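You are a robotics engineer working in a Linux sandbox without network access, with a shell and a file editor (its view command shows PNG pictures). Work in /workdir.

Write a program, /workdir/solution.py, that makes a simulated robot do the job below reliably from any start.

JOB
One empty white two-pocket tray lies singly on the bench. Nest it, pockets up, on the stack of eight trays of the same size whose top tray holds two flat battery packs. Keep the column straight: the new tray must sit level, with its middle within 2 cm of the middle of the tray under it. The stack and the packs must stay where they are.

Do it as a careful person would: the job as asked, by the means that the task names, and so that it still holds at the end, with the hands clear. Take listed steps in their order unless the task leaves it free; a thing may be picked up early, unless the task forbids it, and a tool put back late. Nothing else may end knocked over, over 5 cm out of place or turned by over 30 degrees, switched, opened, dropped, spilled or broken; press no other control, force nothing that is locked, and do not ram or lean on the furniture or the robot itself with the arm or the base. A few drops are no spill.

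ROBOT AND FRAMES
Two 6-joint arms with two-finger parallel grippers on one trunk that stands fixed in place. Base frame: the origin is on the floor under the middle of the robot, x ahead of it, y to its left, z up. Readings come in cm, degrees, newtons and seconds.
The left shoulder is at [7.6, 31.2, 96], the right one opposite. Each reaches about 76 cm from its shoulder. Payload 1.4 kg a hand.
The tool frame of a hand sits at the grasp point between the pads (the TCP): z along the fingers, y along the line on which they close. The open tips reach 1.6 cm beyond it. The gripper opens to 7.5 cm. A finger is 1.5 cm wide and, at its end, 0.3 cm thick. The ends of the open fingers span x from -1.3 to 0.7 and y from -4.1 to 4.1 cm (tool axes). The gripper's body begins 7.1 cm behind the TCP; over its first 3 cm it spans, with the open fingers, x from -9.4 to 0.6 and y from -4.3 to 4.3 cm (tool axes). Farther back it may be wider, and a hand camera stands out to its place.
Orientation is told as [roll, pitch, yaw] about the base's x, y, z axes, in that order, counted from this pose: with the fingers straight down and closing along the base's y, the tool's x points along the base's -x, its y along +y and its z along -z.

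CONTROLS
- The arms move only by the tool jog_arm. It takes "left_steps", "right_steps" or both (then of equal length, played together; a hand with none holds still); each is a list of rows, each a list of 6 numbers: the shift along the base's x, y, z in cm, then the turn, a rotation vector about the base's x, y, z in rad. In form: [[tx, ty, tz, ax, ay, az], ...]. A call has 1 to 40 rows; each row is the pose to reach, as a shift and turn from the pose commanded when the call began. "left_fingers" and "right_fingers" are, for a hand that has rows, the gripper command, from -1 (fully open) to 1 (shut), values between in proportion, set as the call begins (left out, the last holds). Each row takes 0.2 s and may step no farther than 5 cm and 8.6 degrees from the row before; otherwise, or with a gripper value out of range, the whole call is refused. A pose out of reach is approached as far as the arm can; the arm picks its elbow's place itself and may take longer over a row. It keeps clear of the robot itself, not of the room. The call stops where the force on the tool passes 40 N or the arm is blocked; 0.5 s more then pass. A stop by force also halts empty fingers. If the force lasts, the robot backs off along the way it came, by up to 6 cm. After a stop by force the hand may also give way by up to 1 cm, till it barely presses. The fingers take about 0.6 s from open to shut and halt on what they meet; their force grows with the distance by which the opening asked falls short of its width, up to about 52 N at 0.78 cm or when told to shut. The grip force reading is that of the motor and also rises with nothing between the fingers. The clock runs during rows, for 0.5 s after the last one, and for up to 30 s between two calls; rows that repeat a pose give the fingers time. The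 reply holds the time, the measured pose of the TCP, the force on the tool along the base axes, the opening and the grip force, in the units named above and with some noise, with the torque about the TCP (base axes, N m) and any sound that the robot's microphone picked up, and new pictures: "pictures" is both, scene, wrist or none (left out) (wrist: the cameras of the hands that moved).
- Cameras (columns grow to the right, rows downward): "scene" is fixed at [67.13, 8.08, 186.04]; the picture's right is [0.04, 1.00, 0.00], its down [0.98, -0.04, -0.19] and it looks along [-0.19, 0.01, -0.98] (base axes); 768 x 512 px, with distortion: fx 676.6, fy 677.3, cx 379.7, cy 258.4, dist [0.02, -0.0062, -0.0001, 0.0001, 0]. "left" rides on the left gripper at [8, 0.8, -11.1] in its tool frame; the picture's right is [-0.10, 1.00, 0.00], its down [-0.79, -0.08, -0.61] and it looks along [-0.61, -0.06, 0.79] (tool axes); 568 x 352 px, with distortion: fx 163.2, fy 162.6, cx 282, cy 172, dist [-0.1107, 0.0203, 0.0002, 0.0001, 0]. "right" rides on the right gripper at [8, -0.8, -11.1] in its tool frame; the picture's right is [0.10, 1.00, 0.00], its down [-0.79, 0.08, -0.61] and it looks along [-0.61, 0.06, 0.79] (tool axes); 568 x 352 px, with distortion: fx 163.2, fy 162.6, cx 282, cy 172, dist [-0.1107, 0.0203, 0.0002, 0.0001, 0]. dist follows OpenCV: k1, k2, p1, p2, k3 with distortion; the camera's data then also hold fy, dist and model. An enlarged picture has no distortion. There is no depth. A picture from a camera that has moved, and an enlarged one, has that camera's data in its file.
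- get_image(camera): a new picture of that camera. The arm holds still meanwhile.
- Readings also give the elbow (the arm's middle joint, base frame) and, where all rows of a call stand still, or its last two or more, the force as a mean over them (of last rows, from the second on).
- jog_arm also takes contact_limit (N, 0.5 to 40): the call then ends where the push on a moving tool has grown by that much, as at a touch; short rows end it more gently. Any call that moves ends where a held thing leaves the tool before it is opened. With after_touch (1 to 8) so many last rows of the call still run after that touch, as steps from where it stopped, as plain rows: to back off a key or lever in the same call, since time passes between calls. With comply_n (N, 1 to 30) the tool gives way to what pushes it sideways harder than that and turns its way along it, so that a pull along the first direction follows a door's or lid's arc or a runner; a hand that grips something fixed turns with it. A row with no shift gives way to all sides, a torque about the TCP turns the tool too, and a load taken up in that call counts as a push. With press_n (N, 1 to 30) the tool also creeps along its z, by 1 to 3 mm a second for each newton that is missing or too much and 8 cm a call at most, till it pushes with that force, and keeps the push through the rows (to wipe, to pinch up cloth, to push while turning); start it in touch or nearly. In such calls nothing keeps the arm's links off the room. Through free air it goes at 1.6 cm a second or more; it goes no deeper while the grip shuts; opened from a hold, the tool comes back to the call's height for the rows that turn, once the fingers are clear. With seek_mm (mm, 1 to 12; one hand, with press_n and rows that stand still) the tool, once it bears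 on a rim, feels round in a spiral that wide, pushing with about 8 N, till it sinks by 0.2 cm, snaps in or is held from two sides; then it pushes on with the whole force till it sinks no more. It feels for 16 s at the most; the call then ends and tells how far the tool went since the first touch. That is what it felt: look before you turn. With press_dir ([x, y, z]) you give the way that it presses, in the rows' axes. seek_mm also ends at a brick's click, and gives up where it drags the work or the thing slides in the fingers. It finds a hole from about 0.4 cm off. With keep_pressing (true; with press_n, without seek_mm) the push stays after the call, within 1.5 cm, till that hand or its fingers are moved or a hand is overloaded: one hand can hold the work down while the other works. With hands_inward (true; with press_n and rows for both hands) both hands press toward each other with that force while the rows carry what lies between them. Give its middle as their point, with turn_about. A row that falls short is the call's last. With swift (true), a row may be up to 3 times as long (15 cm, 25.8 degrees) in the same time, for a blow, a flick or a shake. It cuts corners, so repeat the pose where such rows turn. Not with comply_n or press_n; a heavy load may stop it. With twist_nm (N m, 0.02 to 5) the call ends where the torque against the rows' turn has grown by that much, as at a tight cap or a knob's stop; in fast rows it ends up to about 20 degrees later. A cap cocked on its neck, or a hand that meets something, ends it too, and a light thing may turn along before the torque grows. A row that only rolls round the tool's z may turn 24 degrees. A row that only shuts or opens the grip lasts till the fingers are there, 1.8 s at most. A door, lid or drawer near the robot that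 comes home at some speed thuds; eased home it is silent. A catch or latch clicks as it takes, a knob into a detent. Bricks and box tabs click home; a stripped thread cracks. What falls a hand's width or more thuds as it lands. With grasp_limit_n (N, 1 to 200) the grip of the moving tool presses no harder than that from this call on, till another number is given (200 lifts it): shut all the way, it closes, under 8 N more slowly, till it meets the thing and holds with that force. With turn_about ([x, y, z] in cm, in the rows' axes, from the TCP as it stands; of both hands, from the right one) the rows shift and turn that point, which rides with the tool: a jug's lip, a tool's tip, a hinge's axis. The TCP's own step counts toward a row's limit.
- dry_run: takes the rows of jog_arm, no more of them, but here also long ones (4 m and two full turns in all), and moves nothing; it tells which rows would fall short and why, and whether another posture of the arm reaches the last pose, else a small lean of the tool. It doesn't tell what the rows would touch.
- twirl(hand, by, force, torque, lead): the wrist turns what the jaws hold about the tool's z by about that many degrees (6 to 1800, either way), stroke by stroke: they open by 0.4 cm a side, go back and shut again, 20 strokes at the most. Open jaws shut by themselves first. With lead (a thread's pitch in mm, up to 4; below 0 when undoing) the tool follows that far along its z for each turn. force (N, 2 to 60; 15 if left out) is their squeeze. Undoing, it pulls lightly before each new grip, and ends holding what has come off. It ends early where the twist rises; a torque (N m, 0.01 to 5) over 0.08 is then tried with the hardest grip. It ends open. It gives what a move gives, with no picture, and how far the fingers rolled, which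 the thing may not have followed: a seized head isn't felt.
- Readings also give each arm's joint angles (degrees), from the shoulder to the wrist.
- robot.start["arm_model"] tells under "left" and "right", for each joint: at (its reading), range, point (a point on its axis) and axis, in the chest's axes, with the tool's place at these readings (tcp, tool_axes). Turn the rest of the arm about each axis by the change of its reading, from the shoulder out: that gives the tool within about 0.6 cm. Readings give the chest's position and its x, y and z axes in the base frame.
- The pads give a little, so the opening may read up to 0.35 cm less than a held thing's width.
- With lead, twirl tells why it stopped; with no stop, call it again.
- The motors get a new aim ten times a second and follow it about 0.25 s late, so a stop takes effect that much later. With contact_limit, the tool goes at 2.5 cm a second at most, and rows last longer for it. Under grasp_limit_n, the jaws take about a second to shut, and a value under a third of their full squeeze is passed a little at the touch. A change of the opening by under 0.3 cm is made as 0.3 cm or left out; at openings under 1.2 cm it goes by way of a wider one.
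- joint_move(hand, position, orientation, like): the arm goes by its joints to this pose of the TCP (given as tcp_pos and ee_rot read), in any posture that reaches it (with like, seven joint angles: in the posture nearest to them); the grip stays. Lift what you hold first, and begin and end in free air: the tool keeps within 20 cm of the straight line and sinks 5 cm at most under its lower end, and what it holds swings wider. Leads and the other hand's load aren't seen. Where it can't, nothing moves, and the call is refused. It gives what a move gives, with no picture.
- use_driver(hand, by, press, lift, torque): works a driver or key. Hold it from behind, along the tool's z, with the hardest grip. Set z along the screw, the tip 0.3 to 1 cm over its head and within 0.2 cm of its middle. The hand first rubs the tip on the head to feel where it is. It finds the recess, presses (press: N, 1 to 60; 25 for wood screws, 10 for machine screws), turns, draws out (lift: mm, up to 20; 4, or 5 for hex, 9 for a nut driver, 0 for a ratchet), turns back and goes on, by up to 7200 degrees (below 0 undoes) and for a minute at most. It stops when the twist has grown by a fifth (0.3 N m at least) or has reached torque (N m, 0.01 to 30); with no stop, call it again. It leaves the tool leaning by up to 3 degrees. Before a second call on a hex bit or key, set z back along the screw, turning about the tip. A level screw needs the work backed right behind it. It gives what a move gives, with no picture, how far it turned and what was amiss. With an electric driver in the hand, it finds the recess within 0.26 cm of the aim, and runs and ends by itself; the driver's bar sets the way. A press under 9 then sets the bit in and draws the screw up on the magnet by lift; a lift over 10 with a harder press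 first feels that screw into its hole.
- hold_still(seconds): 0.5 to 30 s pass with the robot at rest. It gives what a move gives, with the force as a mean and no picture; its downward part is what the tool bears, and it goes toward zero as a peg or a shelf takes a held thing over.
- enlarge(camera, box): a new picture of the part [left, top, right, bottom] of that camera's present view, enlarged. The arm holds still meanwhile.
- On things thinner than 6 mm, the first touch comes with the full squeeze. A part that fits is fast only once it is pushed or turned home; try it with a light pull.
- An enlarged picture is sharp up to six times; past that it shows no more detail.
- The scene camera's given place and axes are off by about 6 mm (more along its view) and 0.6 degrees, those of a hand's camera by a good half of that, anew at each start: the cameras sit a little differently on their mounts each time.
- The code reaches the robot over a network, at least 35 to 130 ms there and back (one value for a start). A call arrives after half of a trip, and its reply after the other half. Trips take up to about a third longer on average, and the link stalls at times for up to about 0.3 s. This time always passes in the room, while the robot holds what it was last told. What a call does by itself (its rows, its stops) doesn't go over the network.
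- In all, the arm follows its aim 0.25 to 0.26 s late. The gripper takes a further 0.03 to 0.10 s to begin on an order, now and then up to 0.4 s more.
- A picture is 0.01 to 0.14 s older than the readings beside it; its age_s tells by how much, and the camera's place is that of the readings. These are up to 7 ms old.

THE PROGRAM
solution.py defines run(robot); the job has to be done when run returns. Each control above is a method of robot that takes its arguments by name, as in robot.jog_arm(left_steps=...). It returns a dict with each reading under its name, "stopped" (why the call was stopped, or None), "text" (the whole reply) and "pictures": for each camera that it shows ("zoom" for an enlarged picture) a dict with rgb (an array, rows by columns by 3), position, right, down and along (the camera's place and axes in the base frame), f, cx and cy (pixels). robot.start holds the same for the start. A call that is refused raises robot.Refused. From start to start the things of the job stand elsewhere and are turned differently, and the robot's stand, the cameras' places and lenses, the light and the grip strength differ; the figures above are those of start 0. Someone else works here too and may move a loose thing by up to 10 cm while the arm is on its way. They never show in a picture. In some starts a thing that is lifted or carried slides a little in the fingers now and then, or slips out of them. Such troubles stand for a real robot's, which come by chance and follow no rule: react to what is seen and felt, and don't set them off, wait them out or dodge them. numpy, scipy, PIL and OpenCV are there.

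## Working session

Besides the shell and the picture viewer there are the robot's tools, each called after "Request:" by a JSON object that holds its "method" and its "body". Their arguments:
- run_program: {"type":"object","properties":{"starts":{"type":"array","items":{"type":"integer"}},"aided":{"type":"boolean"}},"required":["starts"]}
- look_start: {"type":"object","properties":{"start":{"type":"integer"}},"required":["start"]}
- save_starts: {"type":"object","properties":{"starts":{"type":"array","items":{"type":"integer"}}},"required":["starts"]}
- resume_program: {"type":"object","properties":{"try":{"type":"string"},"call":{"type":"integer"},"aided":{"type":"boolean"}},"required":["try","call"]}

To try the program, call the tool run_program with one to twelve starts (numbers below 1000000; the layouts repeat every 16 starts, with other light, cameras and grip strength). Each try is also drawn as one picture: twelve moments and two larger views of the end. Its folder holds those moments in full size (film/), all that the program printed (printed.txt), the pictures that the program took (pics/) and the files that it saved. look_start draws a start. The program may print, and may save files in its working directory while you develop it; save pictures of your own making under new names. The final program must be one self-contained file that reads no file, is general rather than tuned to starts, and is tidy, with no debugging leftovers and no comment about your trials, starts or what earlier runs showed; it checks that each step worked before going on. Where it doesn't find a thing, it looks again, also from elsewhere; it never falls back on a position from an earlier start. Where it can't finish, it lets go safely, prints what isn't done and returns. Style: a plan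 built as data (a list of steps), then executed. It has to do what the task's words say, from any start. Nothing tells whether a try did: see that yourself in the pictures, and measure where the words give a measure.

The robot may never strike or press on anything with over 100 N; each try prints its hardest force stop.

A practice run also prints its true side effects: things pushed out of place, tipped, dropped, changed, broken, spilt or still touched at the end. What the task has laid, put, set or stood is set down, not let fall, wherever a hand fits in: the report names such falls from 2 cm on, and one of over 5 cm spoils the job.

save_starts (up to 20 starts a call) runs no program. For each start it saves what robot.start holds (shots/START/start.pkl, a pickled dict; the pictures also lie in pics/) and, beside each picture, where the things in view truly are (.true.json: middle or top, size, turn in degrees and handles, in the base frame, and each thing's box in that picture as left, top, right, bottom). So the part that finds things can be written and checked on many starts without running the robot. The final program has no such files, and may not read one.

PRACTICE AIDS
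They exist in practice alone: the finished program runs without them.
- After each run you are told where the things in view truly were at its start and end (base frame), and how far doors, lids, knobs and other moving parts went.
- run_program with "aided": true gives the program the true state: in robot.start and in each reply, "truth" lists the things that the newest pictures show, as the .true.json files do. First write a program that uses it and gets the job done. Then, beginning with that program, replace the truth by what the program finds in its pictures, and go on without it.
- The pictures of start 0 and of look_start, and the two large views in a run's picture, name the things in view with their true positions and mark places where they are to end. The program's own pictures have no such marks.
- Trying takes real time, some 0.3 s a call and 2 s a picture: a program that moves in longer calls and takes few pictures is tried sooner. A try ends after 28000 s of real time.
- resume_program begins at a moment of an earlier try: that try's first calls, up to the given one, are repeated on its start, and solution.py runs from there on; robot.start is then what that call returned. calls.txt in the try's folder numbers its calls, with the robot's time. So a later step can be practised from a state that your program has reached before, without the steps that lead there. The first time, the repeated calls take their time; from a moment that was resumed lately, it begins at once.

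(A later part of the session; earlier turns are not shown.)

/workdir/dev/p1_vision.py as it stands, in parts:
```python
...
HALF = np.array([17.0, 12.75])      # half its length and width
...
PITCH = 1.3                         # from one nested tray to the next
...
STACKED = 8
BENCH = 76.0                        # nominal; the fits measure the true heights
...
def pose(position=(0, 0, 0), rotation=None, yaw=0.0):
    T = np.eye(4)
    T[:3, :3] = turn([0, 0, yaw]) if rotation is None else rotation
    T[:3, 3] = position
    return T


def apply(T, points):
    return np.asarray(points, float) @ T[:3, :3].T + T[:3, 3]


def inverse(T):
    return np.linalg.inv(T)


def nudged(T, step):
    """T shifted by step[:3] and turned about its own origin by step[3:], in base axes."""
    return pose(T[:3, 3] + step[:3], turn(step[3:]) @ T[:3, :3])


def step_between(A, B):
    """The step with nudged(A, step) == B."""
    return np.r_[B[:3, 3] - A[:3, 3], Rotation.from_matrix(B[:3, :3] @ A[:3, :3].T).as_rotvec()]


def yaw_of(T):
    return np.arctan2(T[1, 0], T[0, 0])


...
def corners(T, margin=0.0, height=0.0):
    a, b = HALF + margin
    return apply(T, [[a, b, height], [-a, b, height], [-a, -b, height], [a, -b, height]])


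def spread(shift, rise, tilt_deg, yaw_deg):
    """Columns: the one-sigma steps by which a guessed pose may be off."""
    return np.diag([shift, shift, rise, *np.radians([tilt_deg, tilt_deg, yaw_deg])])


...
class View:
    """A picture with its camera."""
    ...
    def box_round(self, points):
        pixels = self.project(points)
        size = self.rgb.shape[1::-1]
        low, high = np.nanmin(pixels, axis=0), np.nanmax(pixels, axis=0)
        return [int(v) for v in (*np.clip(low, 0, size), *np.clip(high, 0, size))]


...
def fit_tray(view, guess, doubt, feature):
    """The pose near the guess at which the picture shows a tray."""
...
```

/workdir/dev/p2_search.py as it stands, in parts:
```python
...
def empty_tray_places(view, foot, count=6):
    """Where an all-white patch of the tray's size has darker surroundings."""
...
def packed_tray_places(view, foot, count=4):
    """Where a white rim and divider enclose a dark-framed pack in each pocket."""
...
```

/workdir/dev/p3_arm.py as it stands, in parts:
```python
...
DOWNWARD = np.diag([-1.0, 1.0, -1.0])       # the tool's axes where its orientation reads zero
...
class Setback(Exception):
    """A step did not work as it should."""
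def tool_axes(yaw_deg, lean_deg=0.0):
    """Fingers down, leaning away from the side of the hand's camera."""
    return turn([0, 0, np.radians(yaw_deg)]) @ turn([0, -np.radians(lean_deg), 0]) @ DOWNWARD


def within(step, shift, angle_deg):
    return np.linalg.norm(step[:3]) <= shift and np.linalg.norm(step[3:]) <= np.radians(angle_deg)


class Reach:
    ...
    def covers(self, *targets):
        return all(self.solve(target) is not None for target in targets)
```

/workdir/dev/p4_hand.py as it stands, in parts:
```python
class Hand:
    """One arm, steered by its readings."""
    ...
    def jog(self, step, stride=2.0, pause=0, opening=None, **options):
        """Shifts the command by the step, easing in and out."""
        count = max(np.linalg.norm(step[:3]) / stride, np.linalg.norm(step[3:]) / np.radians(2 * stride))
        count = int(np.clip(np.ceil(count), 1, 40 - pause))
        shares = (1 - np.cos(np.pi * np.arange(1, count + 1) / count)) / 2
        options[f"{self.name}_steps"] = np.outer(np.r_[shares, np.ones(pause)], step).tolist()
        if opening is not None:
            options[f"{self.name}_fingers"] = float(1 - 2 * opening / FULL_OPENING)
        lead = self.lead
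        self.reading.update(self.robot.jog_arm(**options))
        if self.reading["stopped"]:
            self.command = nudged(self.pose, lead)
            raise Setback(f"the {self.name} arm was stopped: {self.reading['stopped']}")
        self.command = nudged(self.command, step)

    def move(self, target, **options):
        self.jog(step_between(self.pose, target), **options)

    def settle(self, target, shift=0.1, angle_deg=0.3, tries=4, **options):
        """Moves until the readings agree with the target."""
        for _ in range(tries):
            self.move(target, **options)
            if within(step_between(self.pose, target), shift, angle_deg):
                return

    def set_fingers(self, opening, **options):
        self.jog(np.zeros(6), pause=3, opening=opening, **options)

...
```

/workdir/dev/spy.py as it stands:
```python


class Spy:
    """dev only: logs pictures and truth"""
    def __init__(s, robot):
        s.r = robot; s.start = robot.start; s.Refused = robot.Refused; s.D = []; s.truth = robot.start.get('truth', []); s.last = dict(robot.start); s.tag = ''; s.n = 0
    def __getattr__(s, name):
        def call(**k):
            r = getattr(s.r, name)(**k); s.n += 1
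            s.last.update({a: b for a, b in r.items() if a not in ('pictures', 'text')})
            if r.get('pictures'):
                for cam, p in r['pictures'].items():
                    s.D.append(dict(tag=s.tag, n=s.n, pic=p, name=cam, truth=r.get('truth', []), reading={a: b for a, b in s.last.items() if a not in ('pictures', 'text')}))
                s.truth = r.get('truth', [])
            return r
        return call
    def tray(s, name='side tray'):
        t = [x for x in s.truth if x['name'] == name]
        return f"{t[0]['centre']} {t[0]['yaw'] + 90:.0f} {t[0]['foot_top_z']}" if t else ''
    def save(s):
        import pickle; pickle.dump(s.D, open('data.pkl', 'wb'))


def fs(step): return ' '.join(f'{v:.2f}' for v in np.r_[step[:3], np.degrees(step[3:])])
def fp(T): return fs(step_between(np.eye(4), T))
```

Request:
{"method": "run_program", "body": {"starts": [0,11,26], "aided": true}}

```text
start 0: the program ran to its end; ended at 128 s after 132 calls; force stops 0; side effects: none; picture: runs/009_start0/film.png
truly, at the start (base frame, cm): side tray middle [60.7, 27.2, 76.8], turned -90.0 degrees; left tray middle [55.4, -18.7, 85.9], turned -92.0 degrees; plain battery pack middle [44.6, -17.1, 85.7], turned -92.0 degrees; laid tape strip middle [48.4, -22.5, 86.0], turned -92.0 degrees; lead of pack b one zero two middle [50.7, -24.8, 85.6], turned to -0.8 degrees (shut 0.0, open 90.0); battery tray middle [55.4, -18.7, 84.6], turned -92.0 degrees; battery tray middle [55.3, -18.7, 83.3], turned -92.0 degrees; battery tray middle [55.4, -18.7, 82.0], turned -92.0 degrees; battery tray middle [55.3, -18.7, 80.7], turned -92.0 degrees; battery tray middle [55.2, -18.7, 79.4], turned -91.0 degrees; battery tray middle [55.2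, -18.7, 78.1], turned -92.0 degrees; battery tray middle [55.2, -18.7, 76.8], turned -92.0 degrees; plain battery pack middle [61.0, -19.3, 85.7], turned -92.0 degrees; laid tape strip middle [64.8, -24.6, 86.0], turned -92.0 degrees
truly, at the end (base frame, cm): side tray middle [60.8, 26.4, 76.8], turned -92.0 degrees; left tray middle [55.4, -18.7, 85.9], turned -92.0 degrees; laid tape strip middle [48.4, -22.5, 86.0], turned -92.0 degrees; plain battery pack middle [44.6, -17.1, 85.7], turned -92.0 degrees; lead of pack b one zero two middle [50.7, -24.8, 85.6], turned to -0.8 degrees (shut 0.0, open 90.0); battery tray middle [55.4, -18.7, 84.6], turned -92.0 degrees; battery tray middle [55.3, -18.7, 83.3], turned -92.0 degrees; battery tray middle [55.4, -18.7, 82.0], turned -92.0 degrees; large tray middle [57.9, -48.1, 79.5], turned -88.0 degrees; battery tray middle [55.3, -18.7, 80.7], turned -92.0 degrees; large battery tray middle [57.8, -48.0, 78.1], turned -87.0 degrees; battery tray middle [55.2, -18.7, 79.4], turned -91.0 degrees
truly, parts that move: lead of pack b one zero two turns from 0 (shut) to 90 (open) degrees: -0.8 at the start, -0.8 to -0.8 on the way, -0.8 at the end
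stack 46 56.91 -19.08 85.71 0.08 -0.72 -1.64
hover 1.0 3 -1.20 0.44 0.62 1.16 -1.40 -0.31
above 1.0 3 -0.22 -0.09 0.02 -0.07 0.11 0.09
L 1.2 w 0.86 0.86 lead 0.11 -0.07 0.10 -0.10 -0.22 -0.14 | 0.55 -0.12 0.63 0.01 -1.82 -0.18 | inhand -0.08 -0.14 0.04 -0.34 0.18 0.03 [60.7, 27.1, 78.9] 0 [77.9, 79.9]
L 0.9 w 0.86 0.86 lead -0.01 0.03 -0.20 0.23 0.27 0.04 | 0.54 -0.13 0.77 0.12 -1.93 0.00 | inhand -0.11 -0.06 -0.03 -0.14 -0.02 -0.16 [60.7, 27.1, 78.8] 0 [77.8, 79.7]
L 0.6 w 1.15 1.15 lead -0.39 -0.07 -0.52 0.18 0.79 -0.07 | 0.84 -0.26 0.84 -0.41 -2.21 -0.02 | inhand 0.10 -0.16 0.45 -0.29 -0.91 -0.44 [60.5, 27.0, 78.9] 0 [77.9, 79.9]
L 0.3 w 1.15 1.15 lead -0.27 0.01 -0.42 0.35 0.69 -0.12 | 0.52 -0.17 0.64 -0.18 -2.20 -0.19 | inhand 0.06 -0.33 0.22 -0.79 -0.67 -0.18 [60.6, 26.8, 79.2] -1 [78.0, 80.5]
L 0 w 1.15 1.15 lead -0.36 0.08 -1.19 0.01 1.18 -0.16 | 0.73 0.02 0.68 -0.25 -2.01 -0.05 | inhand 0.02 -0.17 -0.03 -0.52 -0.82 -0.65 [60.9, 26.6, 79.4] -1 [77.8, 81.0]
L 0.6 w 1.15 1.15 lead 0.06 0.02 0.04 -0.24 -0.21 -0.24 | 0.59 -0.13 0.46 -0.18 -1.61 -0.08 | inhand 0.05 -0.29 0.33 -0.63 -0.87 -0.55 [60.7, 26.4, 79.2] -2 [78.1, 80.3]

start 11: the program ran to its end; ended at 138 s after 144 calls; force stops 0; side effects: none; picture: runs/009_start11/film.png
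truly, at the start (base frame, cm): side tray middle [57.9, 20.5, 76.8], turned -90.0 degrees; left tray middle [65.4, -18.7, 85.9], turned -92.0 degrees; plain battery pack middle [54.6, -17.1, 85.7], turned -92.0 degrees; laid tape strip middle [58.4, -22.5, 86.0], turned -92.0 degrees; lead of pack b one zero two middle [60.7, -24.8, 85.6], turned to -0.8 degrees (shut 0.0, open 90.0); battery tray middle [65.4, -18.7, 84.6], turned -92.0 degrees; battery tray middle [65.3, -18.7, 83.3], turned -92.0 degrees; battery tray middle [65.4, -18.7, 82.0], turned -92.0 degrees; battery tray middle [65.3, -18.7, 80.7], turned -92.0 degrees
truly, at the end (base frame, cm): side tray middle [56.8, 19.9, 76.8], turned -91.0 degrees; left tray middle [65.4, -18.7, 85.9], turned -92.0 degrees; plain battery pack middle [54.6, -17.1, 85.7], turned -92.0 degrees; laid tape strip middle [58.4, -22.5, 86.0], turned -92.0 degrees; lead of pack b one zero two middle [60.7, -24.8, 85.6], turned to -0.8 degrees (shut 0.0, open 90.0)
truly, parts that move: lead of pack b one zero two turns from 0 (shut) to 90 (open) degrees: -0.8 at the start, -0.8 to -0.8 on the way, -0.8 at the end
stack 46 64.43 -18.90 84.25 0.45 0.10 -2.30
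hover 1.0 4 0.51 -1.50 1.22 -2.34 -2.06 -0.09
above 1.0 3 -0.18 0.14 -0.00 -0.13 0.12 0.07
L 1.2 w 0.0 0.0 lead -0.06 0.09 -0.36 0.05 0.24 -0.39 | 0.23 -0.05 0.45 -0.26 -0.56 -0.16 | inhand -0.20 0.72 -1.02 2.35 1.79 -0.37 [57.6, 20.5, 76.8] 0 [76.0, 77.7]
L 0.9 w 0.82 0.82 lead 0.11 0.02 -0.21 0.26 0.07 0.14 | 0.63 -0.04 0.56 -0.17 -2.13 0.13 | inhand -0.32 -0.14 0.08 -0.35 -0.17 -0.11 [57.5, 20.3, 78.9] 0 [78.0, 79.9]
L 0.6 w 0.84 0.84 lead 0.02 -0.03 -0.21 0.13 0.61 0.01 | 0.65 -0.19 0.61 -0.32 -2.28 -0.17 | inhand -0.33 -0.21 0.07 -0.21 0.30 -0.28 [57.0, 20.3, 78.7] -1 [77.7, 79.7]
L 0.3 w 0.84 0.84 lead 0.06 -0.28 -0.17 0.10 0.09 -0.17 | 0.74 -0.37 0.62 -0.24 -1.70 -0.18 | inhand -0.37 -0.12 -0.21 -0.31 0.43 -0.63 [57.3, 20.0, 79.1] -1 [78.1, 80.2]
L 0 w 0.86 0.86 lead 0.31 -0.20 0.27 -0.16 -0.52 0.22 | 0.76 -0.18 0.66 0.09 -2.22 -0.02 | inhand -0.33 -0.02 0.01 -0.20 0.05 -0.14 [57.1, 19.9, 78.9] -1 [77.9, 79.9]
L 0.6 w 0.86 0.86 lead -0.11 -0.26 0.05 -0.06 0.06 -0.03 | 0.77 -0.24 0.69 -0.13 -2.23 -0.04 | inhand -0.35 -0.19 0.15 -0.02 0.30 -0.61 [56.8, 19.7, 78.9] -1 [77.9, 79.8]

start 26: the program ran to its end; ended at 145 s after 150 calls; force stops 0; side effects: none; picture: runs/009_start26/film.png
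truly, at the start (base frame, cm): side tray middle [50.6, 17.8, 76.8], turned -90.0 degrees; left tray middle [55.4, -18.7, 85.9], turned -92.0 degrees; plain battery pack middle [44.6, -17.2, 85.7], turned -92.0 degrees; laid tape strip middle [48.4, -22.5, 86.0], turned -92.0 degrees; lead of pack b one zero two middle [50.7, -24.8, 85.6], turned to -0.8 degrees (shut 0.0, open 90.0); battery tray middle [55.4, -18.7, 84.6], turned -92.0 degrees; battery tray middle [55.3, -18.7, 83.3], turned -92.0 degrees; battery tray middle [55.4, -18.7, 82.0], turned -92.0 degrees; battery tray middle [55.3, -18.7, 80.7], turned -92.0 degrees; battery tray middle [55.2, -18.7, 79.4], turned -91.0 degrees; battery tray middle [55.1, -18.7, 78.1], turned -92.0 degrees; plain battery pack middle [61.0, -19.3, 85.7], turned -92.0 degrees; battery tray middle [55.2, -18.7, 76.8], turned -92.0 degrees; laid tape strip middle [64.8, -24.6, 86.0], turned -92.0 degrees; lead of pack b one zero one middle [67.0, -26.9, 85.6], turned to -0.8 degrees (shut 0.0, open 90.0)
truly, at the end (base frame, cm): side tray middle [51.7, 18.0, 76.8], turned -92.0 degrees; left tray middle [55.4, -18.7, 85.9], turned -92.0 degrees; laid tape strip middle [48.4, -22.5, 86.0], turned -92.0 degrees; plain battery pack middle [44.6, -17.2, 85.7], turned -92.0 degrees; lead of pack b one zero two middle [50.7, -24.8, 85.6], turned to -0.8 degrees (shut 0.0, open 90.0); battery tray middle [55.2, -18.7, 79.4], turned -91.0 degrees; battery tray middle [55.3, -18.7, 80.7], turned -92.0 degrees; battery tray middle [55.1, -18.7, 78.1], turned -92.0 degrees; battery tray middle [55.4, -18.7, 82.0], turned -92.0 degrees; battery tray middle [55.3, -18.7, 83.3], turned -92.0 degrees; battery tray middle [55.2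, -18.7, 76.8], turned -92.0 degrees; battery tray middle [55.4, -18.7, 84.6], turned -92.0 degrees; large tray middle [57.9, -48.1, 79.5], turned -88.0 degrees; large battery tray middle [57.8, -48.0, 78.1], turned -87.0 degrees; large battery tray middle [57.7, -48.0, 76.8], turned -88.0 degrees
truly, parts that move: lead of pack b one zero two turns from 0 (shut) to 90 (open) degrees: -0.8 at the start, -0.8 to -0.8 on the way, -0.8 at the end; lead of pack b one zero one turns from 0 (shut) to 90 (open) degrees: -0.8 at the start, -0.8 to -0.8 on the way, -0.8 at the end
stack 46 55.58 -19.65 83.86 -0.25 0.34 -1.84
hover 1.0 3 0.07 1.39 -1.08 2.35 2.22 -1.79
above 1.0 2 0.14 -0.14 -0.08 -0.11 0.33 0.27
L 1.2 w 1.13 1.13 lead -0.17 0.17 -0.16 -0.32 0.51 0.17 | 0.27 -0.03 0.37 -0.20 -1.89 -0.05 | inhand 0.27 -0.37 0.51 -0.61 -0.95 -0.08 [50.6, 17.7, 79.2] 0 [78.1, 80.3]
L 0.9 w 1.15 1.15 lead -0.19 0.14 0.13 -0.00 0.19 -0.35 | 0.61 -0.06 0.45 -0.18 -1.70 -0.06 | inhand 0.26 -0.20 0.22 -0.81 -0.35 0.02 [50.5, 17.7, 79.1] 0 [78.1, 80.2]
L 0.6 w 1.15 1.13 lead -0.60 0.60 -0.84 0.17 1.83 0.05 | 0.79 -0.18 0.53 -0.03 -2.16 -0.11 | inhand 0.29 -0.13 0.15 -0.55 -1.00 -0.24 [50.5, 17.9, 79.4] -1 [77.8, 81.0]
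L 0.3 w 1.15 1.13 lead -0.95 0.58 -1.56 0.60 2.67 0.28 | 0.66 0.10 0.52 0.05 -2.00 -0.02 | inhand 0.26 -0.10 -0.14 -0.80 -0.61 -0.45 [51.0, 17.7, 79.4] -1 [77.8, 80.9]
L 0 w 1.36 1.15 lead -0.26 0.33 -2.87 -1.21 0.84 -0.15 | 0.96 -0.30 0.68 -0.28 -2.22 0.11 | inhand 0.28 0.04 -0.51 -0.94 -0.46 -0.04 [51.2, 17.9, 79.1] -1 [78.0, 80.2]
L 0.6 w 1.15 1.15 lead -0.40 0.16 -0.70 0.12 1.17 0.21 | 0.85 -0.06 0.17 -0.15 -1.51 0.08 | inhand 0.23 -0.20 0.03 -0.50 -0.64 -0.33 [51.6, 17.9, 79.3] -1 [77.8, 80.7]
```

```bash
cd /workdir/dev; cat > p5_job.py <<'E'


# ------------------------------------------------------------------------------------ job

PARKED = {"left": pose([25, 45, 98], DOWNWARD), "right": pose([22, -38, 102], DOWNWARD)}
WALL = (0.3, 1.15)                  # insets of the rim's two faces
TIPS = 0.85                         # the fingertips' height on the rim, just clear of the flange
SQUEEZE = 30                        # newtons
GAP = 4.0                           # kept between the stack and a tray that passes beside it
HOVER = 10.0                        # from where the hand's camera looks at the tray
OVER = 3.0                          # above its seat, as the tray comes over the stack


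def shifted(T, x=0.0, y=0.0, z=0.0):
    return nudged(T, np.array([x, y, z, 0, 0, 0]))


def between(A, B, share):
    return nudged(A, share * step_between(A, B))


def levelled(T, foot):
    return pose([T[0, 3], T[1, 3], foot], yaw=yaw_of(T))


def rim_grip(side_deg, lean_deg):
    """The tool's pose in the tray's frame as it pinches the middle of the near short rim."""
    lean = np.radians(lean_deg)
    height = TIPS + 1.6 * np.cos(lean) + 0.3 * np.sin(lean)
    return pose([np.mean(WALL) - HALF[0], 0, height], tool_axes(side_deg, lean_deg))


def swung(view, T, angle_deg):
    """Doubt in a pose that comes from the camera's pointing."""
    lever = T[:3, 3] - view.origin
    return np.r_[np.cross(np.eye(3), lever).T, np.eye(3)] * np.radians(angle_deg)


class Job:
    """What is known of the scene, and the steps that change it. Poses are the scene camera's."""

    def __init__(self, robot):
        self.robot = robot
        reading = dict(robot.start)
        self.left, self.right = (Hand(robot, name, reading) for name in ("left", "right"))
        self.overview = View(robot.start["pictures"]["scene"])
        self.stack = None           # the pose of its top tray
        self.tray = None
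        self.hold = None            # the tray's pose in the frame of the hand that holds it
        self.goal = None            # where the hand is to close

    @property
    def seat(self):
        return self.stack @ pose([0, 0, PITCH])

    @property
    def bench(self):
        return self.stack[2, 3] - (STACKED - 1) * PITCH

    # Looking.

    def look(self):
        self.overview = View(self.robot.get_image(camera="scene")["pictures"]["scene"])
        return self.overview

    def zoom(self, T, margin=2.5):
        box = self.overview.box_round(np.r_[corners(T, margin), corners(T, margin, 4.0)])
        return View(self.robot.enlarge(camera="scene", box=box)["pictures"]["zoom"])

    def find_stack(self):
        places = packed_tray_places(self.look(), BENCH + (STACKED - 1) * PITCH)
        view = self.zoom(places[0], margin=6)
        fit = max((fit_tray(view, place, spread(1.5, 1.0, 0.7, 2.0), Section) for place in places),
                  key=lambda fit: fit.found.sum())
        fit = fit_tray(self.zoom(fit.pose), fit.pose, spread(0.3, 0.5, 0.5, 0.5), Section)
        note('stack', fit.found.sum(), fit.sides, fp(fit.pose))
        if fit.share < 0.7 or fit.sides < 4:
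            raise Setback("the stack with the packs was not found")
        self.stack = fit.pose

    def find_tray(self):
        view = self.look()
        for place in empty_tray_places(view, self.bench):
            fit = fit_tray(view, place, spread(1.0, 0.3, 0.5, 2.0), Outline)
            if fit.share > 0.75 and fit.sides >= 3:
                self.tray = fit.pose
                note('tray', fp(fit.pose), self.robot.tray())
                return
        raise Setback("the empty tray was not found")

    # Geometry.

    def beside(self, T):
        """T, moved sideways as far as it takes to keep the gap to the stack."""
        nearest = apply(inverse(self.stack), corners(T))[:, 1].min()
        return shifted(T, y=max(HALF[1] + GAP - nearest, 0))

    def to_base(self, T):
        return shifted(T, z=BENCH - self.bench)

    def route_to_stack(self, T):
        out = self.beside(shifted(T, z=1.5))
        over = shifted(self.seat, z=OVER)
        return [shifted(T, z=1.5), out, self.beside(pose([*out[:2, 3], over[2, 3]], over[:3, :3])), over]

    def nesting_grip(self, T):
        for lean in (15, 30):
            grip = rim_grip(90, lean)
            poses = [T, shifted(T, z=HOVER), *self.route_to_stack(T), self.seat]
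            if self.right.reach.covers(*(shifted(self.to_base(P) @ grip, x=1) for P in poses)):
                return grip
        return None

    def staging_place(self):
        for back in (0, 2, 4, 6):
            place = self.beside(levelled(shifted(self.stack, x=-back), self.bench))
            if self.nesting_grip(shifted(place, x=0.5, y=1.0)) is not None:
                return place
        raise Setback("no place was found where the right hand can take the tray over")

    # Steps.

    def park(self):
        for hand in (self.right, self.left):
            if not within(step_between(hand.pose, PARKED[hand.name]), 3, 10):
                hand.move(PARKED[hand.name], stride=3)

    def approach(self, hand, grip):
        seen = self.to_base(self.tray)
        for height, doubt in ((HOVER, (3.0, 1.2, 0.7, 1.5)), (2.5, (0.7, 0.3, 0.2, 0.5))):
            hand.settle(shifted(seen @ grip, z=height), tries=2, opening=4.0)
            view = hand.look()
            swing, shift, rise, yaw = doubt
            fit = fit_tray(view, seen, np.c_[swung(view, seen, swing), spread(shift, rise, 0.3, yaw)], Outline)
            note('look', round(fit.share, 2), fit.sides, fs(step_between(seen, fit.pose)), 'lead', fs(hand.lead))
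            if fit.share < 0.75 or fit.sides < 2:
                raise Setback("the tray is not where it was seen")
            seen = fit.pose
        self.goal = seen @ grip

    def pinch(self, hand):
        """Feels for the flange with the closing fingers, then grips the wall just above it."""
        height, felt_flange = 0.0, False
        for _ in range(8):
            hand.settle(shifted(self.goal, z=height), shift=0.08, contact_limit=20)
            hand.set_fingers(0, grasp_limit_n=SQUEEZE)
            width = hand.opening
            note('pinch', round(height, 2), width, fs(hand.lead))
            on_wall = 0.6 < width < 1.0
            if on_wall and felt_flange:
                self.hold = inverse(hand.pose) @ self.tray
                return
            if width > 1.8 or height < -1.5:
                break
            hand.set_fingers(3.0)
            felt_flange |= width >= 1.0
            height += 0.3 if width >= 1.0 else -0.3 if on_wall else -0.8
        raise Setback("the fingers did not find the rim")

    def check_hold(self, hand):
        if hand.opening < 0.5:
            raise Setback("the tray slipped out of the fingers")

    def bring(self, hand, T, **options):
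        hand.settle(T @ inverse(self.hold), **options)
        self.tray = hand.pose @ self.hold
        self.check_hold(hand)

    def measure(self, hand, doubt):
        view = self.zoom(self.tray)
        fit = fit_tray(view, self.tray, doubt, Section)
        note('measure', fit.found.sum(), fit.sides, round(fit.doubt, 2), 'change', fs(step_between(self.tray, fit.pose)), '| rel', fp(inverse(self.seat) @ fit.pose), '|', self.robot.tray(), hand.opening)
        if fit.found.sum() < 18 or fit.sides < 3:
            raise Setback("the held tray is not where it should be")
        self.tray = fit.pose
        self.hold = inverse(hand.pose) @ fit.pose

    def ferry(self, hand, place):
        start = self.tray
        self.bring(hand, shifted(start, z=2.0), tries=2)
        self.bring(hand, self.beside(shifted(start, z=2.0)), tries=1)
        self.bring(hand, shifted(place, z=2.0), tries=2)
        self.bring(hand, place, tries=3)

    def let_go(self, hand):
        hand.jog(-hand.lead)
        hand.set_fingers(3.5)
        self.hold = None
        hand.move(shifted(hand.pose, z=4.0))

    def withdraw(self, hand):
        hand.move(shifted(hand.pose, x=-2, z=6.0))
        self.park()

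    def carry(self, hand):
        route = self.route_to_stack(self.tray)
        for T in route[:3]:
            self.bring(hand, T, tries=2, shift=0.3, angle_deg=0.7)
        self.measure(hand, spread(0.8, 0.6, 2.0, 1.5))
        self.bring(hand, route[2], tries=1)
        self.bring(hand, route[3], tries=2)

    def align(self, hand):
        self.measure(hand, spread(0.6, 0.5, 1.5, 1.5))
        target = self.seat @ pose([0, 0, 1.0])
        for _ in range(6):
            self.bring(hand, target, shift=0.04, angle_deg=0.12, tries=5)
            self.measure(hand, spread(0.3, 0.2, 0.6, 0.6))
            error = step_between(self.tray, target)
            if np.linalg.norm(error[:2]) < 0.08 and abs(error[5]) < np.radians(0.2) and within(error, 0.25, 0.6):
                return

    def lower(self, hand):
        for z in (0.6, 0.2, -0.1):
            self.bring(hand, self.seat @ pose([0, 0, z]), shift=0.05, angle_deg=0.15, tries=3 if z > 0.5 else 1)
            self.measure(hand, spread(0.3, 0.2, 0.6, 0.6)); note('lead', fs(hand.lead))
        hand.jog(-hand.lead)
        self.tray = hand.pose @ self.hold
        self.measure(hand, spread(0.3, 0.2, 0.6, 0.6))
E
cat > e6.py <<'E'

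def note(*a): print(*a)

def run(robot):
    robot = Spy(robot); j = Job(robot); L, R = j.left, j.right
    try:
        j.park(); j.find_stack()
        for i in range(6):
            try:
                j.find_tray(); g = j.nesting_grip(j.tray)
                if g is None:
                    p = j.staging_place(); g = rim_grip(-90, 0 if L.reach.covers(j.to_base(p) @ rim_grip(-90, 0)) else 15); note('stage', fp(inverse(j.stack) @ p))
                    j.approach(L, g); j.pinch(L); j.ferry(L, p); j.let_go(L); j.withdraw(L)
                else:
                    note('lean', round(np.degrees(np.arccos(-g[2, 2]))))
                    j.approach(R, g); j.pinch(R); j.carry(R); j.align(R); j.lower(R); j.let_go(R); j.withdraw(R)
                    f = fit_tray(j.zoom(j.stack), j.tray, spread(.4, .3, .6, .8), Section)
                    note('END', f.found.sum(), fp(inverse(j.seat) @ f.pose), robot.tray()); break
            except Setback as e:
                note('SETBACK', e)
                for h in (L, R):
                    if not within(step_between(h.pose, PARKED[h.name]), 3, 10): h.set_fingers(3.5); h.move(shifted(h.pose, z=4)); j.withdraw(h)
    finally:
        robot.save()
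E
cat p1_vision.py p2_search.py p3_arm.py p4_hand.py spy.py p5_job.py e6.py > ../solution.py
```

```text
(no output)
```

Request:
{"method": "run_program", "body": {"starts": [0,11,26], "aided": true}}

```text
start 0: the program crashed; ended at 58 s after 48 calls; force stops 0; side effects: none; picture: runs/010_start0/film.png
truly, at the start (base frame, cm): side tray middle [60.7, 27.2, 76.8], turned -90.0 degrees; left tray middle [55.4, -18.7, 85.9], turned -92.0 degrees; plain battery pack middle [44.6, -17.1, 85.7], turned -92.0 degrees; laid tape strip middle [48.4, -22.5, 86.0], turned -92.0 degrees; lead of pack b one zero two middle [50.7, -24.8, 85.6], turned to -0.8 degrees (shut 0.0, open 90.0); battery tray middle [55.4, -18.7, 84.6], turned -92.0 degrees; battery tray middle [55.3, -18.7, 83.3], turned -92.0 degrees; battery tray middle [55.4, -18.7, 82.0], turned -92.0 degrees; battery tray middle [55.3, -18.7, 80.7], turned -92.0 degrees; battery tray middle [55.2, -18.7, 79.4], turned -91.0 degrees; battery tray middle [55.2, -18.7, 78.1], turned -92.0 degrees; battery tray middle [55.2, -18.7, 76.8], turned -92.0 degrees; plain battery pack middle [61.0, -19.3, 85.7], turned -92.0 degrees; laid tape strip middle [64.8, -24.6, 86.0], turned -92.0 degrees
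truly, at the end (base frame, cm): side tray middle [56.0, 10.9, 76.8], turned -92.0 degrees; left tray middle [55.4, -18.7, 85.9], turned -92.0 degrees; plain battery pack middle [44.6, -17.1, 85.7], turned -92.0 degrees; laid tape strip middle [48.4, -22.5, 86.0], turned -92.0 degrees; battery tray middle [55.4, -18.7, 84.6], turned -92.0 degrees; battery tray middle [55.3, -18.7, 83.3], turned -92.0 degrees; battery tray middle [55.4, -18.7, 82.0], turned -92.0 degrees; lead of pack b one zero two middle [50.7, -24.8, 85.6], turned to -0.8 degrees (shut 0.0, open 90.0); battery tray middle [55.3, -18.7, 80.7], turned -92.0 degrees; battery tray middle [55.2, -18.7, 79.4], turned -91.0 degrees; battery tray middle [55.2, -18.7, 78.1], turned -92.0 degrees; battery tray middle [55.2, -18.7, 76.8], turned -92.0 degrees; plain battery pack middle [61.0, -19.3, 85.7], turned -92.0 degrees; large tray middle [57.9, -48.1, 79.5], turned -88.0 degrees; large battery tray middle [57.8, -48.0, 78.1], turned -87.0 degrees
truly, parts that move: lead of pack b one zero two turns from 0 (shut) to 90 (open) degrees: -0.8 at the start, -0.8 to -0.8 on the way, -0.8 at the end
stack 46 5 56.91 -19.08 85.71 0.08 -0.71 -1.64
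tray 62.19 26.82 77.04 0.25 -0.51 0.21 [60.7, 27.2, 76.8] 0 [76.0, 77.7]
stage -0.96 29.49 -9.13 -0.09 0.71 -0.00
look 1.0 3 -1.15 0.46 0.33 1.63 -0.67 -0.39 lead 0.14 0.01 -0.14 0.30 -0.02 -0.59
look 1.0 3 -0.23 -0.14 0.05 -0.18 0.02 0.02 lead -0.23 0.13 -0.39 0.58 0.53 -0.11
pinch 0.0 0.86 0.10 -0.05 0.08 0.11 -0.32 -0.06
pinch -0.3 0.86 -0.12 -0.02 -0.23 -0.06 0.12 -0.16
pinch -0.6 1.15 0.04 0.02 -0.10 -0.14 -0.14 0.01
pinch -0.3 0.86 0.18 -0.01 0.50 0.09 -0.80 0.07
Traceback (most recent call last):
  File "solution.py", line 757, in run
    j.approach(L, g); j.pinch(L); j.ferry(L, p); j.let_go(L); j.withdraw(L)
                                                              ~~~~~~~~~~^^^
  File "solution.py", line 718, in withdraw
    self.park()
    ~~~~~~~~~^^
  File "solution.py", line 651, in park
    hand.move(PARKED[hand.name], stride=3)
    ~~~~~~~~~^^^^^^^^^^^^^^^^^^^^^^^^^^^^^
  File "solution.py", line 485, in move
    self.jog(step_between(self.pose, target), **options)
    ~~~~~~~~^^^^^^^^^^^^^^^^^^^^^^^^^^^^^^^^^^^^^^^^^^^^
  File "solution.py", line 478, in jog
    self.reading.update(self.robot.jog_arm(**options))
                        ~~~~~~~~~~~~~~~~~~^^^^^^^^^^^
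  File "solution.py", line 509, in call
    r = getattr(s.r, name)(**k); s.n += 1
Refused: row 7 steps farther than a row can; nothing moved

start 11: the program ran to its end; ended at 10 s after 11 calls; force stops 0; side effects: none; picture: runs/010_start11/film.png
truly, at the start (base frame, cm): side tray middle [57.9, 20.5, 76.8], turned -90.0 degrees; left tray middle [65.4, -18.7, 85.9], turned -92.0 degrees; plain battery pack middle [54.6, -17.1, 85.7], turned -92.0 degrees; laid tape strip middle [58.4, -22.5, 86.0], turned -92.0 degrees; lead of pack b one zero two middle [60.7, -24.8, 85.6], turned to -0.8 degrees (shut 0.0, open 90.0); battery tray middle [65.4, -18.7, 84.6], turned -92.0 degrees; battery tray middle [65.3, -18.7, 83.3], turned -92.0 degrees; battery tray middle [65.4, -18.7, 82.0], turned -92.0 degrees; battery tray middle [65.3, -18.7, 80.7], turned -92.0 degrees
truly, at the end (base frame, cm): side tray middle [57.9, 20.5, 76.8], turned -90.0 degrees; left tray middle [65.4, -18.7, 85.9], turned -92.0 degrees; plain battery pack middle [54.6, -17.1, 85.7], turned -92.0 degrees; laid tape strip middle [58.4, -22.5, 86.0], turned -92.0 degrees; lead of pack b one zero two middle [60.7, -24.8, 85.6], turned to -0.8 degrees (shut 0.0, open 90.0)
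truly, parts that move: lead of pack b one zero two turns from 0 (shut) to 90 (open) degrees: -0.8 at the start, -0.8 to -0.8 on the way, -0.8 at the end
stack 46 5 64.43 -18.90 84.25 0.45 0.10 -2.30
tray 57.31 20.43 75.61 -0.84 -0.02 -0.51 [57.9, 20.5, 76.8] 0 [76.0, 77.7]
SETBACK no place was found where the right hand can take the tray over
tray 57.31 20.43 75.61 -0.83 -0.02 -0.51 [57.9, 20.5, 76.8] 0 [76.0, 77.7]
SETBACK no place was found where the right hand can take the tray over
tray 57.31 20.43 75.61 -0.83 -0.02 -0.51 [57.9, 20.5, 76.8] 0 [76.0, 77.7]
SETBACK no place was found where the right hand can take the tray over
tray 57.31 20.43 75.61 -0.84 -0.01 -0.51 [57.9, 20.5, 76.8] 0 [76.0, 77.7]
SETBACK no place was found where the right hand can take the tray over
tray 57.31 20.43 75.61 -0.84 -0.01 -0.51 [57.9, 20.5, 76.8] 0 [76.0, 77.7]
SETBACK no place was found where the right hand can take the tray over
tray 57.31 20.43 75.61 -0.83 -0.01 -0.51 [57.9, 20.5, 76.8] 0 [76.0, 77.7]
SETBACK no place was found where the right hand can take the tray over

start 26: the program crashed; ended at 78 s after 82 calls; force stops 0; side effects: none; picture: runs/010_start26/film.png
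truly, at the start (base frame, cm): side tray middle [50.6, 17.8, 76.8], turned -90.0 degrees; left tray middle [55.4, -18.7, 85.9], turned -92.0 degrees; plain battery pack middle [44.6, -17.2, 85.7], turned -92.0 degrees; laid tape strip middle [48.4, -22.5, 86.0], turned -92.0 degrees; lead of pack b one zero two middle [50.7, -24.8, 85.6], turned to -0.8 degrees (shut 0.0, open 90.0); battery tray middle [55.4, -18.7, 84.6], turned -92.0 degrees; battery tray middle [55.3, -18.7, 83.3], turned -92.0 degrees; battery tray middle [55.4, -18.7, 82.0], turned -92.0 degrees; battery tray middle [55.3, -18.7, 80.7], turned -92.0 degrees; battery tray middle [55.2, -18.7, 79.4], turned -91.0 degrees; battery tray middle [55.1, -18.7, 78.1], turned -92.0 degrees; plain battery pack middle [61.0, -19.3, 85.7], turned -92.0 degrees; battery tray middle [55.2, -18.7, 76.8], turned -92.0 degrees; laid tape strip middle [64.8, -24.6, 86.0], turned -92.0 degrees; lead of pack b one zero one middle [67.0, -26.9, 85.6], turned to -0.8 degrees (shut 0.0, open 90.0)
truly, at the end (base frame, cm): side tray middle [55.3, -18.7, 87.3], turned -92.0 degrees; left tray middle [55.4, -18.7, 85.9], turned -92.0 degrees; plain battery pack middle [44.6, -17.2, 85.7], turned -92.0 degrees; laid tape strip middle [48.4, -22.5, 86.0], turned -92.0 degrees; lead of pack b one zero two middle [50.7, -24.8, 85.6], turned to -0.8 degrees (shut 0.0, open 90.0); battery tray middle [55.4, -18.7, 84.6], turned -92.0 degrees; battery tray middle [55.3, -18.7, 83.3], turned -92.0 degrees; battery tray middle [55.4, -18.7, 82.0], turned -92.0 degrees; battery tray middle [55.3, -18.7, 80.7], turned -92.0 degrees; battery tray middle [55.2, -18.7, 79.4], turned -91.0 degrees; plain battery pack middle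 [61.0, -19.3, 85.7], turned -92.0 degrees; battery tray middle [55.1, -18.7, 78.1], turned -92.0 degrees; battery tray middle [55.2, -18.7, 76.8], turned -92.0 degrees; laid tape strip middle [64.8, -24.6, 86.0], turned -92.0 degrees; large tray middle [57.9, -48.1, 79.5], turned -88.0 degrees; large battery tray middle [57.8, -48.0, 78.1], turned -87.0 degrees
truly, parts that move: lead of pack b one zero two turns from 0 (shut) to 90 (open) degrees: -0.8 at the start, -0.8 to -0.8 on the way, -0.8 at the end; lead of pack b one zero one turns from 0 (shut) to 90 (open) degrees: -0.8 at the start, -0.8 to -0.8 on the way, -0.8 at the end
00 0.22 0.13 | rel -0.16 0.07 0.71 -0.16 0.50 0.07 | [55.2, -18.6, 88.1] -2 [87.0, 89.1] 0.84
measure 36 5 0.13 change -0.02 0.11 -0.05 0.02 0.18 0.15 | rel -0.08 0.10 0.80 -0.13 0.43 0.16 | [55.3, -18.6, 88.1] -2 [87.1, 89.2] 0.84
measure 36 5 0.13 change 0.01 -0.05 -0.04 -0.04 0.02 0.00 | rel 0.01 -0.11 0.90 0.07 -0.05 -0.05 | [55.4, -18.8, 88.3] -2 [87.4, 89.2] 0.84
measure 36 5 0.13 change 0.01 -0.15 -0.03 -0.05 0.07 -0.20 | rel 0.13 -0.01 1.19 -0.06 -0.24 0.09 | [55.5, -18.7, 88.5] -2 [87.7, 89.4] 0.84
measure 36 5 0.13 change 0.04 -0.02 0.02 0.04 -0.03 0.03 | rel -0.19 0.01 0.51 -0.06 0.16 0.08 | [55.1, -18.7, 87.9] -2 [86.9, 88.8] 0.84
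lead 0.65 0.41 0.34 0.70 -1.59 0.30
measure 36 5 0.13 change -0.06 -0.04 0.01 -0.01 0.04 -0.09 | rel 0.31 0.10 0.48 0.18 -0.47 -0.13 | [55.6, -18.6, 87.8] -2 [86.9, 88.8] 0.84
lead 0.31 0.28 0.21 0.52 -1.08 0.34
measure 36 5 0.13 change 0.05 0.02 0.02 0.04 -0.07 0.04 | rel 0.01 0.02 -0.07 0.09 -0.11 -0.12 | [55.3, -18.7, 87.3] -2 [86.4, 88.2] 0.84
lead 0.35 0.24 0.22 0.47 -1.03 0.50
measure 36 5 0.13 change -0.00 0.09 0.01 0.01 -0.08 0.12 | rel -0.00 0.02 -0.07 0.10 -0.11 -0.16 | [55.3, -18.7, 87.3] -2 [86.4, 88.2] 0.84
Traceback (most recent call last):
  File "solution.py", line 760, in run
    j.approach(R, g); j.pinch(R); j.carry(R); j.align(R); j.lower(R); j.let_go(R); j.withdraw(R)
                                                                                   ~~~~~~~~~~^^^
  File "solution.py", line 718, in withdraw
    self.park()
    ~~~~~~~~~^^
  File "solution.py", line 651, in park
    hand.move(PARKED[hand.name], stride=3)
    ~~~~~~~~~^^^^^^^^^^^^^^^^^^^^^^^^^^^^^
  File "solution.py", line 485, in move
    self.jog(step_between(self.pose, target), **options)
    ~~~~~~~~^^^^^^^^^^^^^^^^^^^^^^^^^^^^^^^^^^^^^^^^^^^^
  File "solution.py", line 478, in jog
    self.reading.update(self.robot.jog_arm(**options))
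                        ~~~~~~~~~~~~~~~~~~^^^^^^^^^^^
  File "solution.py", line 509, in call
    r = getattr(s.r, name)(**k); s.n += 1
Refused: row 7 steps farther than a row can; nothing moved
```

```bash
cd /workdir; cut -c1-200 runs/010_start26/printed.txt | head -40; wc -l dev/p*.py
```

```text
stack 46 5 55.58 -19.65 83.87 -0.25 0.35 -1.83
tray 50.59 16.98 75.21 -0.10 0.16 -0.01 [50.6, 17.8, 76.8] 0 [76.0, 77.7]
lean 30
look 1.0 3 -0.20 2.59 0.23 1.81 -1.06 3.14 lead -0.26 0.20 -0.50 -0.09 0.27 0.48
look 0.91 3 0.21 0.11 -0.02 0.09 0.09 0.15 lead -0.18 0.24 -0.48 -0.17 0.23 0.68
pinch 0.0 1.15 -0.14 0.11 0.16 0.12 0.13 0.29
pinch 0.3 0.84 0.23 0.23 0.78 0.58 -0.72 -0.07
measure 37 5 0.11 change 0.06 0.18 -0.49 -0.09 0.66 0.15 | rel -6.30 36.44 1.91 -0.80 1.11 -0.01 | [50.3, 17.8, 89.0] -2 [87.7, 90.3] 0.84
measure 36 5 0.15 change -0.27 0.12 0.07 0.21 0.49 0.65 | rel -0.33 0.32 3.77 0.81 -0.10 0.74 | [55.0, -18.4, 91.1] -1 [90.0, 92.1] 0.84
measure 35 5 0.13 change 0.05 -0.21 -0.08 0.04 0.22 -0.22 | rel 0.02 -0.31 0.64 -0.47 0.47 -0.42 | [55.4, -19.0, 87.9] -2 [86.8, 89.1] 0.84
measure 36 5 0.13 change 0.04 -0.08 0.02 0.02 -0.03 -0.03 | rel 0.07 0.10 1.19 0.19 -0.20 0.13 | [55.4, -18.5, 88.4] -2 [87.5, 89.4] 0.84
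measure 35 5 0.13 change -0.07 0.15 -0.11 -0.00 0.22 0.13 | rel -0.16 0.07 0.71 -0.16 0.50 0.07 | [55.2, -18.6, 88.1] -2 [87.0, 89.1] 0.84
measure 36 5 0.13 change -0.02 0.11 -0.05 0.02 0.18 0.15 | rel -0.08 0.10 0.80 -0.13 0.43 0.16 | [55.3, -18.6, 88.1] -2 [87.1, 89.2] 0.84
measure 36 5 0.13 change 0.01 -0.05 -0.04 -0.04 0.02 0.00 | rel 0.01 -0.11 0.90 0.07 -0.05 -0.05 | [55.4, -18.8, 88.3] -2 [87.4, 89.2] 0.84
measure 36 5 0.13 change 0.01 -0.15 -0.03 -0.05 0.07 -0.20 | rel 0.13 -0.01 1.19 -0.06 -0.24 0.09 | [55.5, -18.7, 88.5] -2 [87.7, 89.4] 0.84
measure 36 5 0.13 change 0.04 -0.02 0.02 0.04 -0.03 0.03 | rel -0.19 0.01 0.51 -0.06 0.16 0.08 | [55.1, -18.7, 87.9] -2 [86.9, 88.8] 0.84
lead 0.65 0.41 0.34 0.70 -1.59 0.30
measure 36 5 0.13 change -0.06 -0.04 0.01 -0.01 0.04 -0.09 | rel 0.31 0.10 0.48 0.18 -0.47 -0.13 | [55.6, -18.6, 87.8] -2 [86.9, 88.8] 0.84
lead 0.31 0.28 0.21 0.52 -1.08 0.34
measure 36 5 0.13 change 0.05 0.02 0.02 0.04 -0.07 0.04 | rel 0.01 0.02 -0.07 0.09 -0.11 -0.12 | [55.3, -18.7, 87.3] -2 [86.4, 88.2] 0.84
lead 0.35 0.24 0.22 0.47 -1.03 0.50
measure 36 5 0.13 change -0.00 0.09 0.01 0.01 -0.08 0.12 | rel -0.00 0.02 -0.07 0.10 -0.11 -0.16 | [55.3, -18.7, 87.3] -2 [86.4, 88.2] 0.84
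Traceback (most recent call last):
  File "solution.py", line 760, in run
    j.approach(R, g); j.pinch(R); j.carry(R); j.align(R); j.lower(R); j.let_go(R); j.withdraw(R)
                                                                                   ~~~~~~~~~~^^^
  File "solution.py", line 718, in withdraw
    self.park()
    ~~~~~~~~~^^
  File "solution.py", line 651, in park
    hand.move(PARKED[hand.name], stride=3)
    ~~~~~~~~~^^^^^^^^^^^^^^^^^^^^^^^^^^^^^
  File "solution.py", line 485, in move
    self.jog(step_between(self.pose, target), **options)
    ~~~~~~~~^^^^^^^^^^^^^^^^^^^^^^^^^^^^^^^^^^^^^^^^^^^^
  File "solution.py", line 478, in jog
  327 dev/p1_vision.py
```

View /workdir/runs/010_start26/film.png

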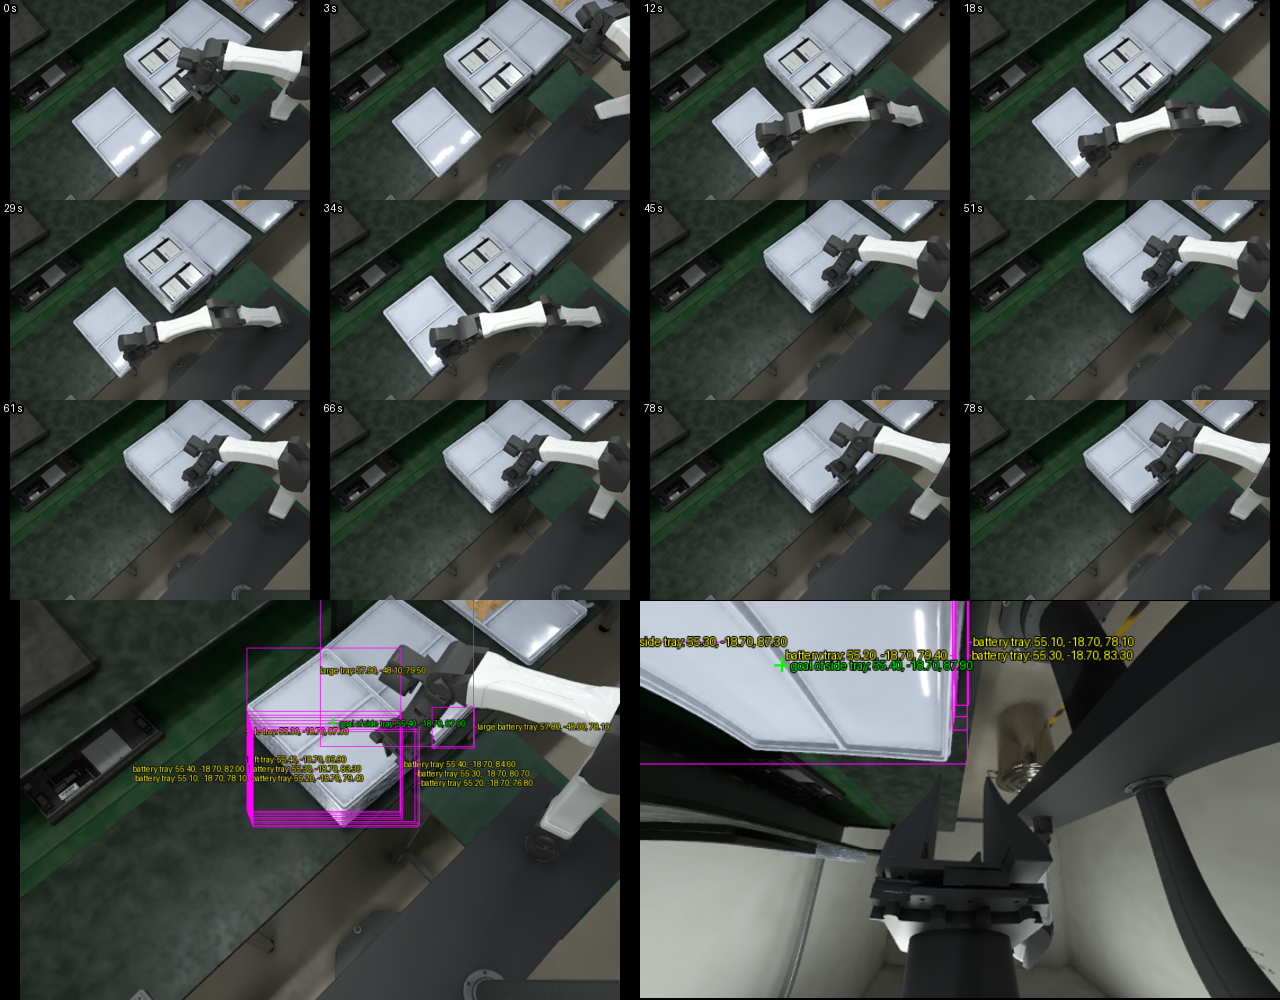

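```bash
cd /workdir/dev; python3 - <<'E'
s=open('p4_hand.py').read()
s=s.replace("np.linalg.norm(step[3:]) / np.radians(2 * stride))","np.linalg.norm(step[3:]) / np.radians(5))")
open('p4_hand.py','w').write(s)
s=open('p5_job.py').read()
s=s.replace("for lean in (15, 30):","for lean in (30, 36):").replace("for back in (0, 2, 4, 6):","for back in (5, 7, 9):")
s=s.replace('''            if self.right.reach.covers(*(shifted(self.to_base(P) @ grip, x=1) for P in poses)):
                return grip''','''            camera = apply(inverse(self.stack) @ T @ grip, CAMERA)
            if (np.linalg.norm((np.abs(camera[:2]) - HALF).clip(0)) > 4.0 and
                    self.right.reach.covers(*(shifted(self.to_base(P) @ grip, x=1) for P in poses))):
                return grip''')
s=s.replace('''SQUEEZE = 30 ''','''CAMERA = (8.9, 0.0, -12.3)          # the middle of a hand's camera in the tool's frame
SQUEEZE = 30 ''')
s=s.replace("self.nesting_grip(shifted(place, x=0.5, y=1.0))","self.nesting_grip(shifted(place, x=0.3, y=0.7))")
open('p5_job.py','w').write(s)
E
cat > e7.py <<'E'

def note(*a): pass

def run(robot):
    import pickle
    robot = Spy(robot); j = Job(robot); L, R = j.left, j.right; log = []
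    def rec(tag): log.append((tag, R.command, R.pose, R.reading['right_joint angles']))
    try:
        j.park(); j.find_stack()
        for i in range(6):
            try:
                j.find_tray(); g = j.nesting_grip(j.tray)
                if g is None:
                    p = j.staging_place(); g = rim_grip(-90, 0); print('stage', fp(inverse(j.stack) @ p))
                    j.approach(L, g); j.pinch(L); j.ferry(L, p); j.let_go(L); j.withdraw(L)
                else:
                    print('lean', round(np.degrees(np.arccos(-g[2, 2]))))
                    j.approach(R, g); j.pinch(R); j.carry(R)
                    rec('start')
                    for ax, d in ((0, .1), (1, .1), (2, .1), (5, .003)):
                        for sgn, n in ((1, 6), (-1, 12), (1, 6)):
                            for k in range(n):
                                R.jog(np.eye(6)[ax] * d * sgn); rec(f'ax{ax}')
                    for k in range(3):
                        R.jog(np.r_[0, 0, 1.5, 0, 0, 0]); rec('up'); R.jog(np.zeros(6), pause=4); rec('wait')
                        R.jog(np.r_[0, 0, -1.5, 0, 0, 0]); rec('down'); R.jog(np.zeros(6), pause=4); rec('wait')
                    pickle.dump((log, robot.start['arm_model']), open('log.pkl', 'wb'))
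                    j.align(R); j.lower(R); j.let_go(R); j.withdraw(R)
                    f = fit_tray(j.zoom(j.stack), j.tray, spread(.4, .3, .6, .8), Section)
                    print('END', f.found.sum(), fp(inverse(j.seat) @ f.pose), robot.tray()); break
            except Setback as e:
                print('SETBACK', e)
                for h in (L, R):
                    if not within(step_between(h.pose, PARKED[h.name]), 3, 10): h.set_fingers(3.5); h.move(shifted(h.pose, z=4)); j.withdraw(h)
    finally:
        robot.save()
E
cat p1_vision.py p2_search.py p3_arm.py p4_hand.py spy.py p5_job.py e7.py > ../solution.py
```

```text
(no output)
```

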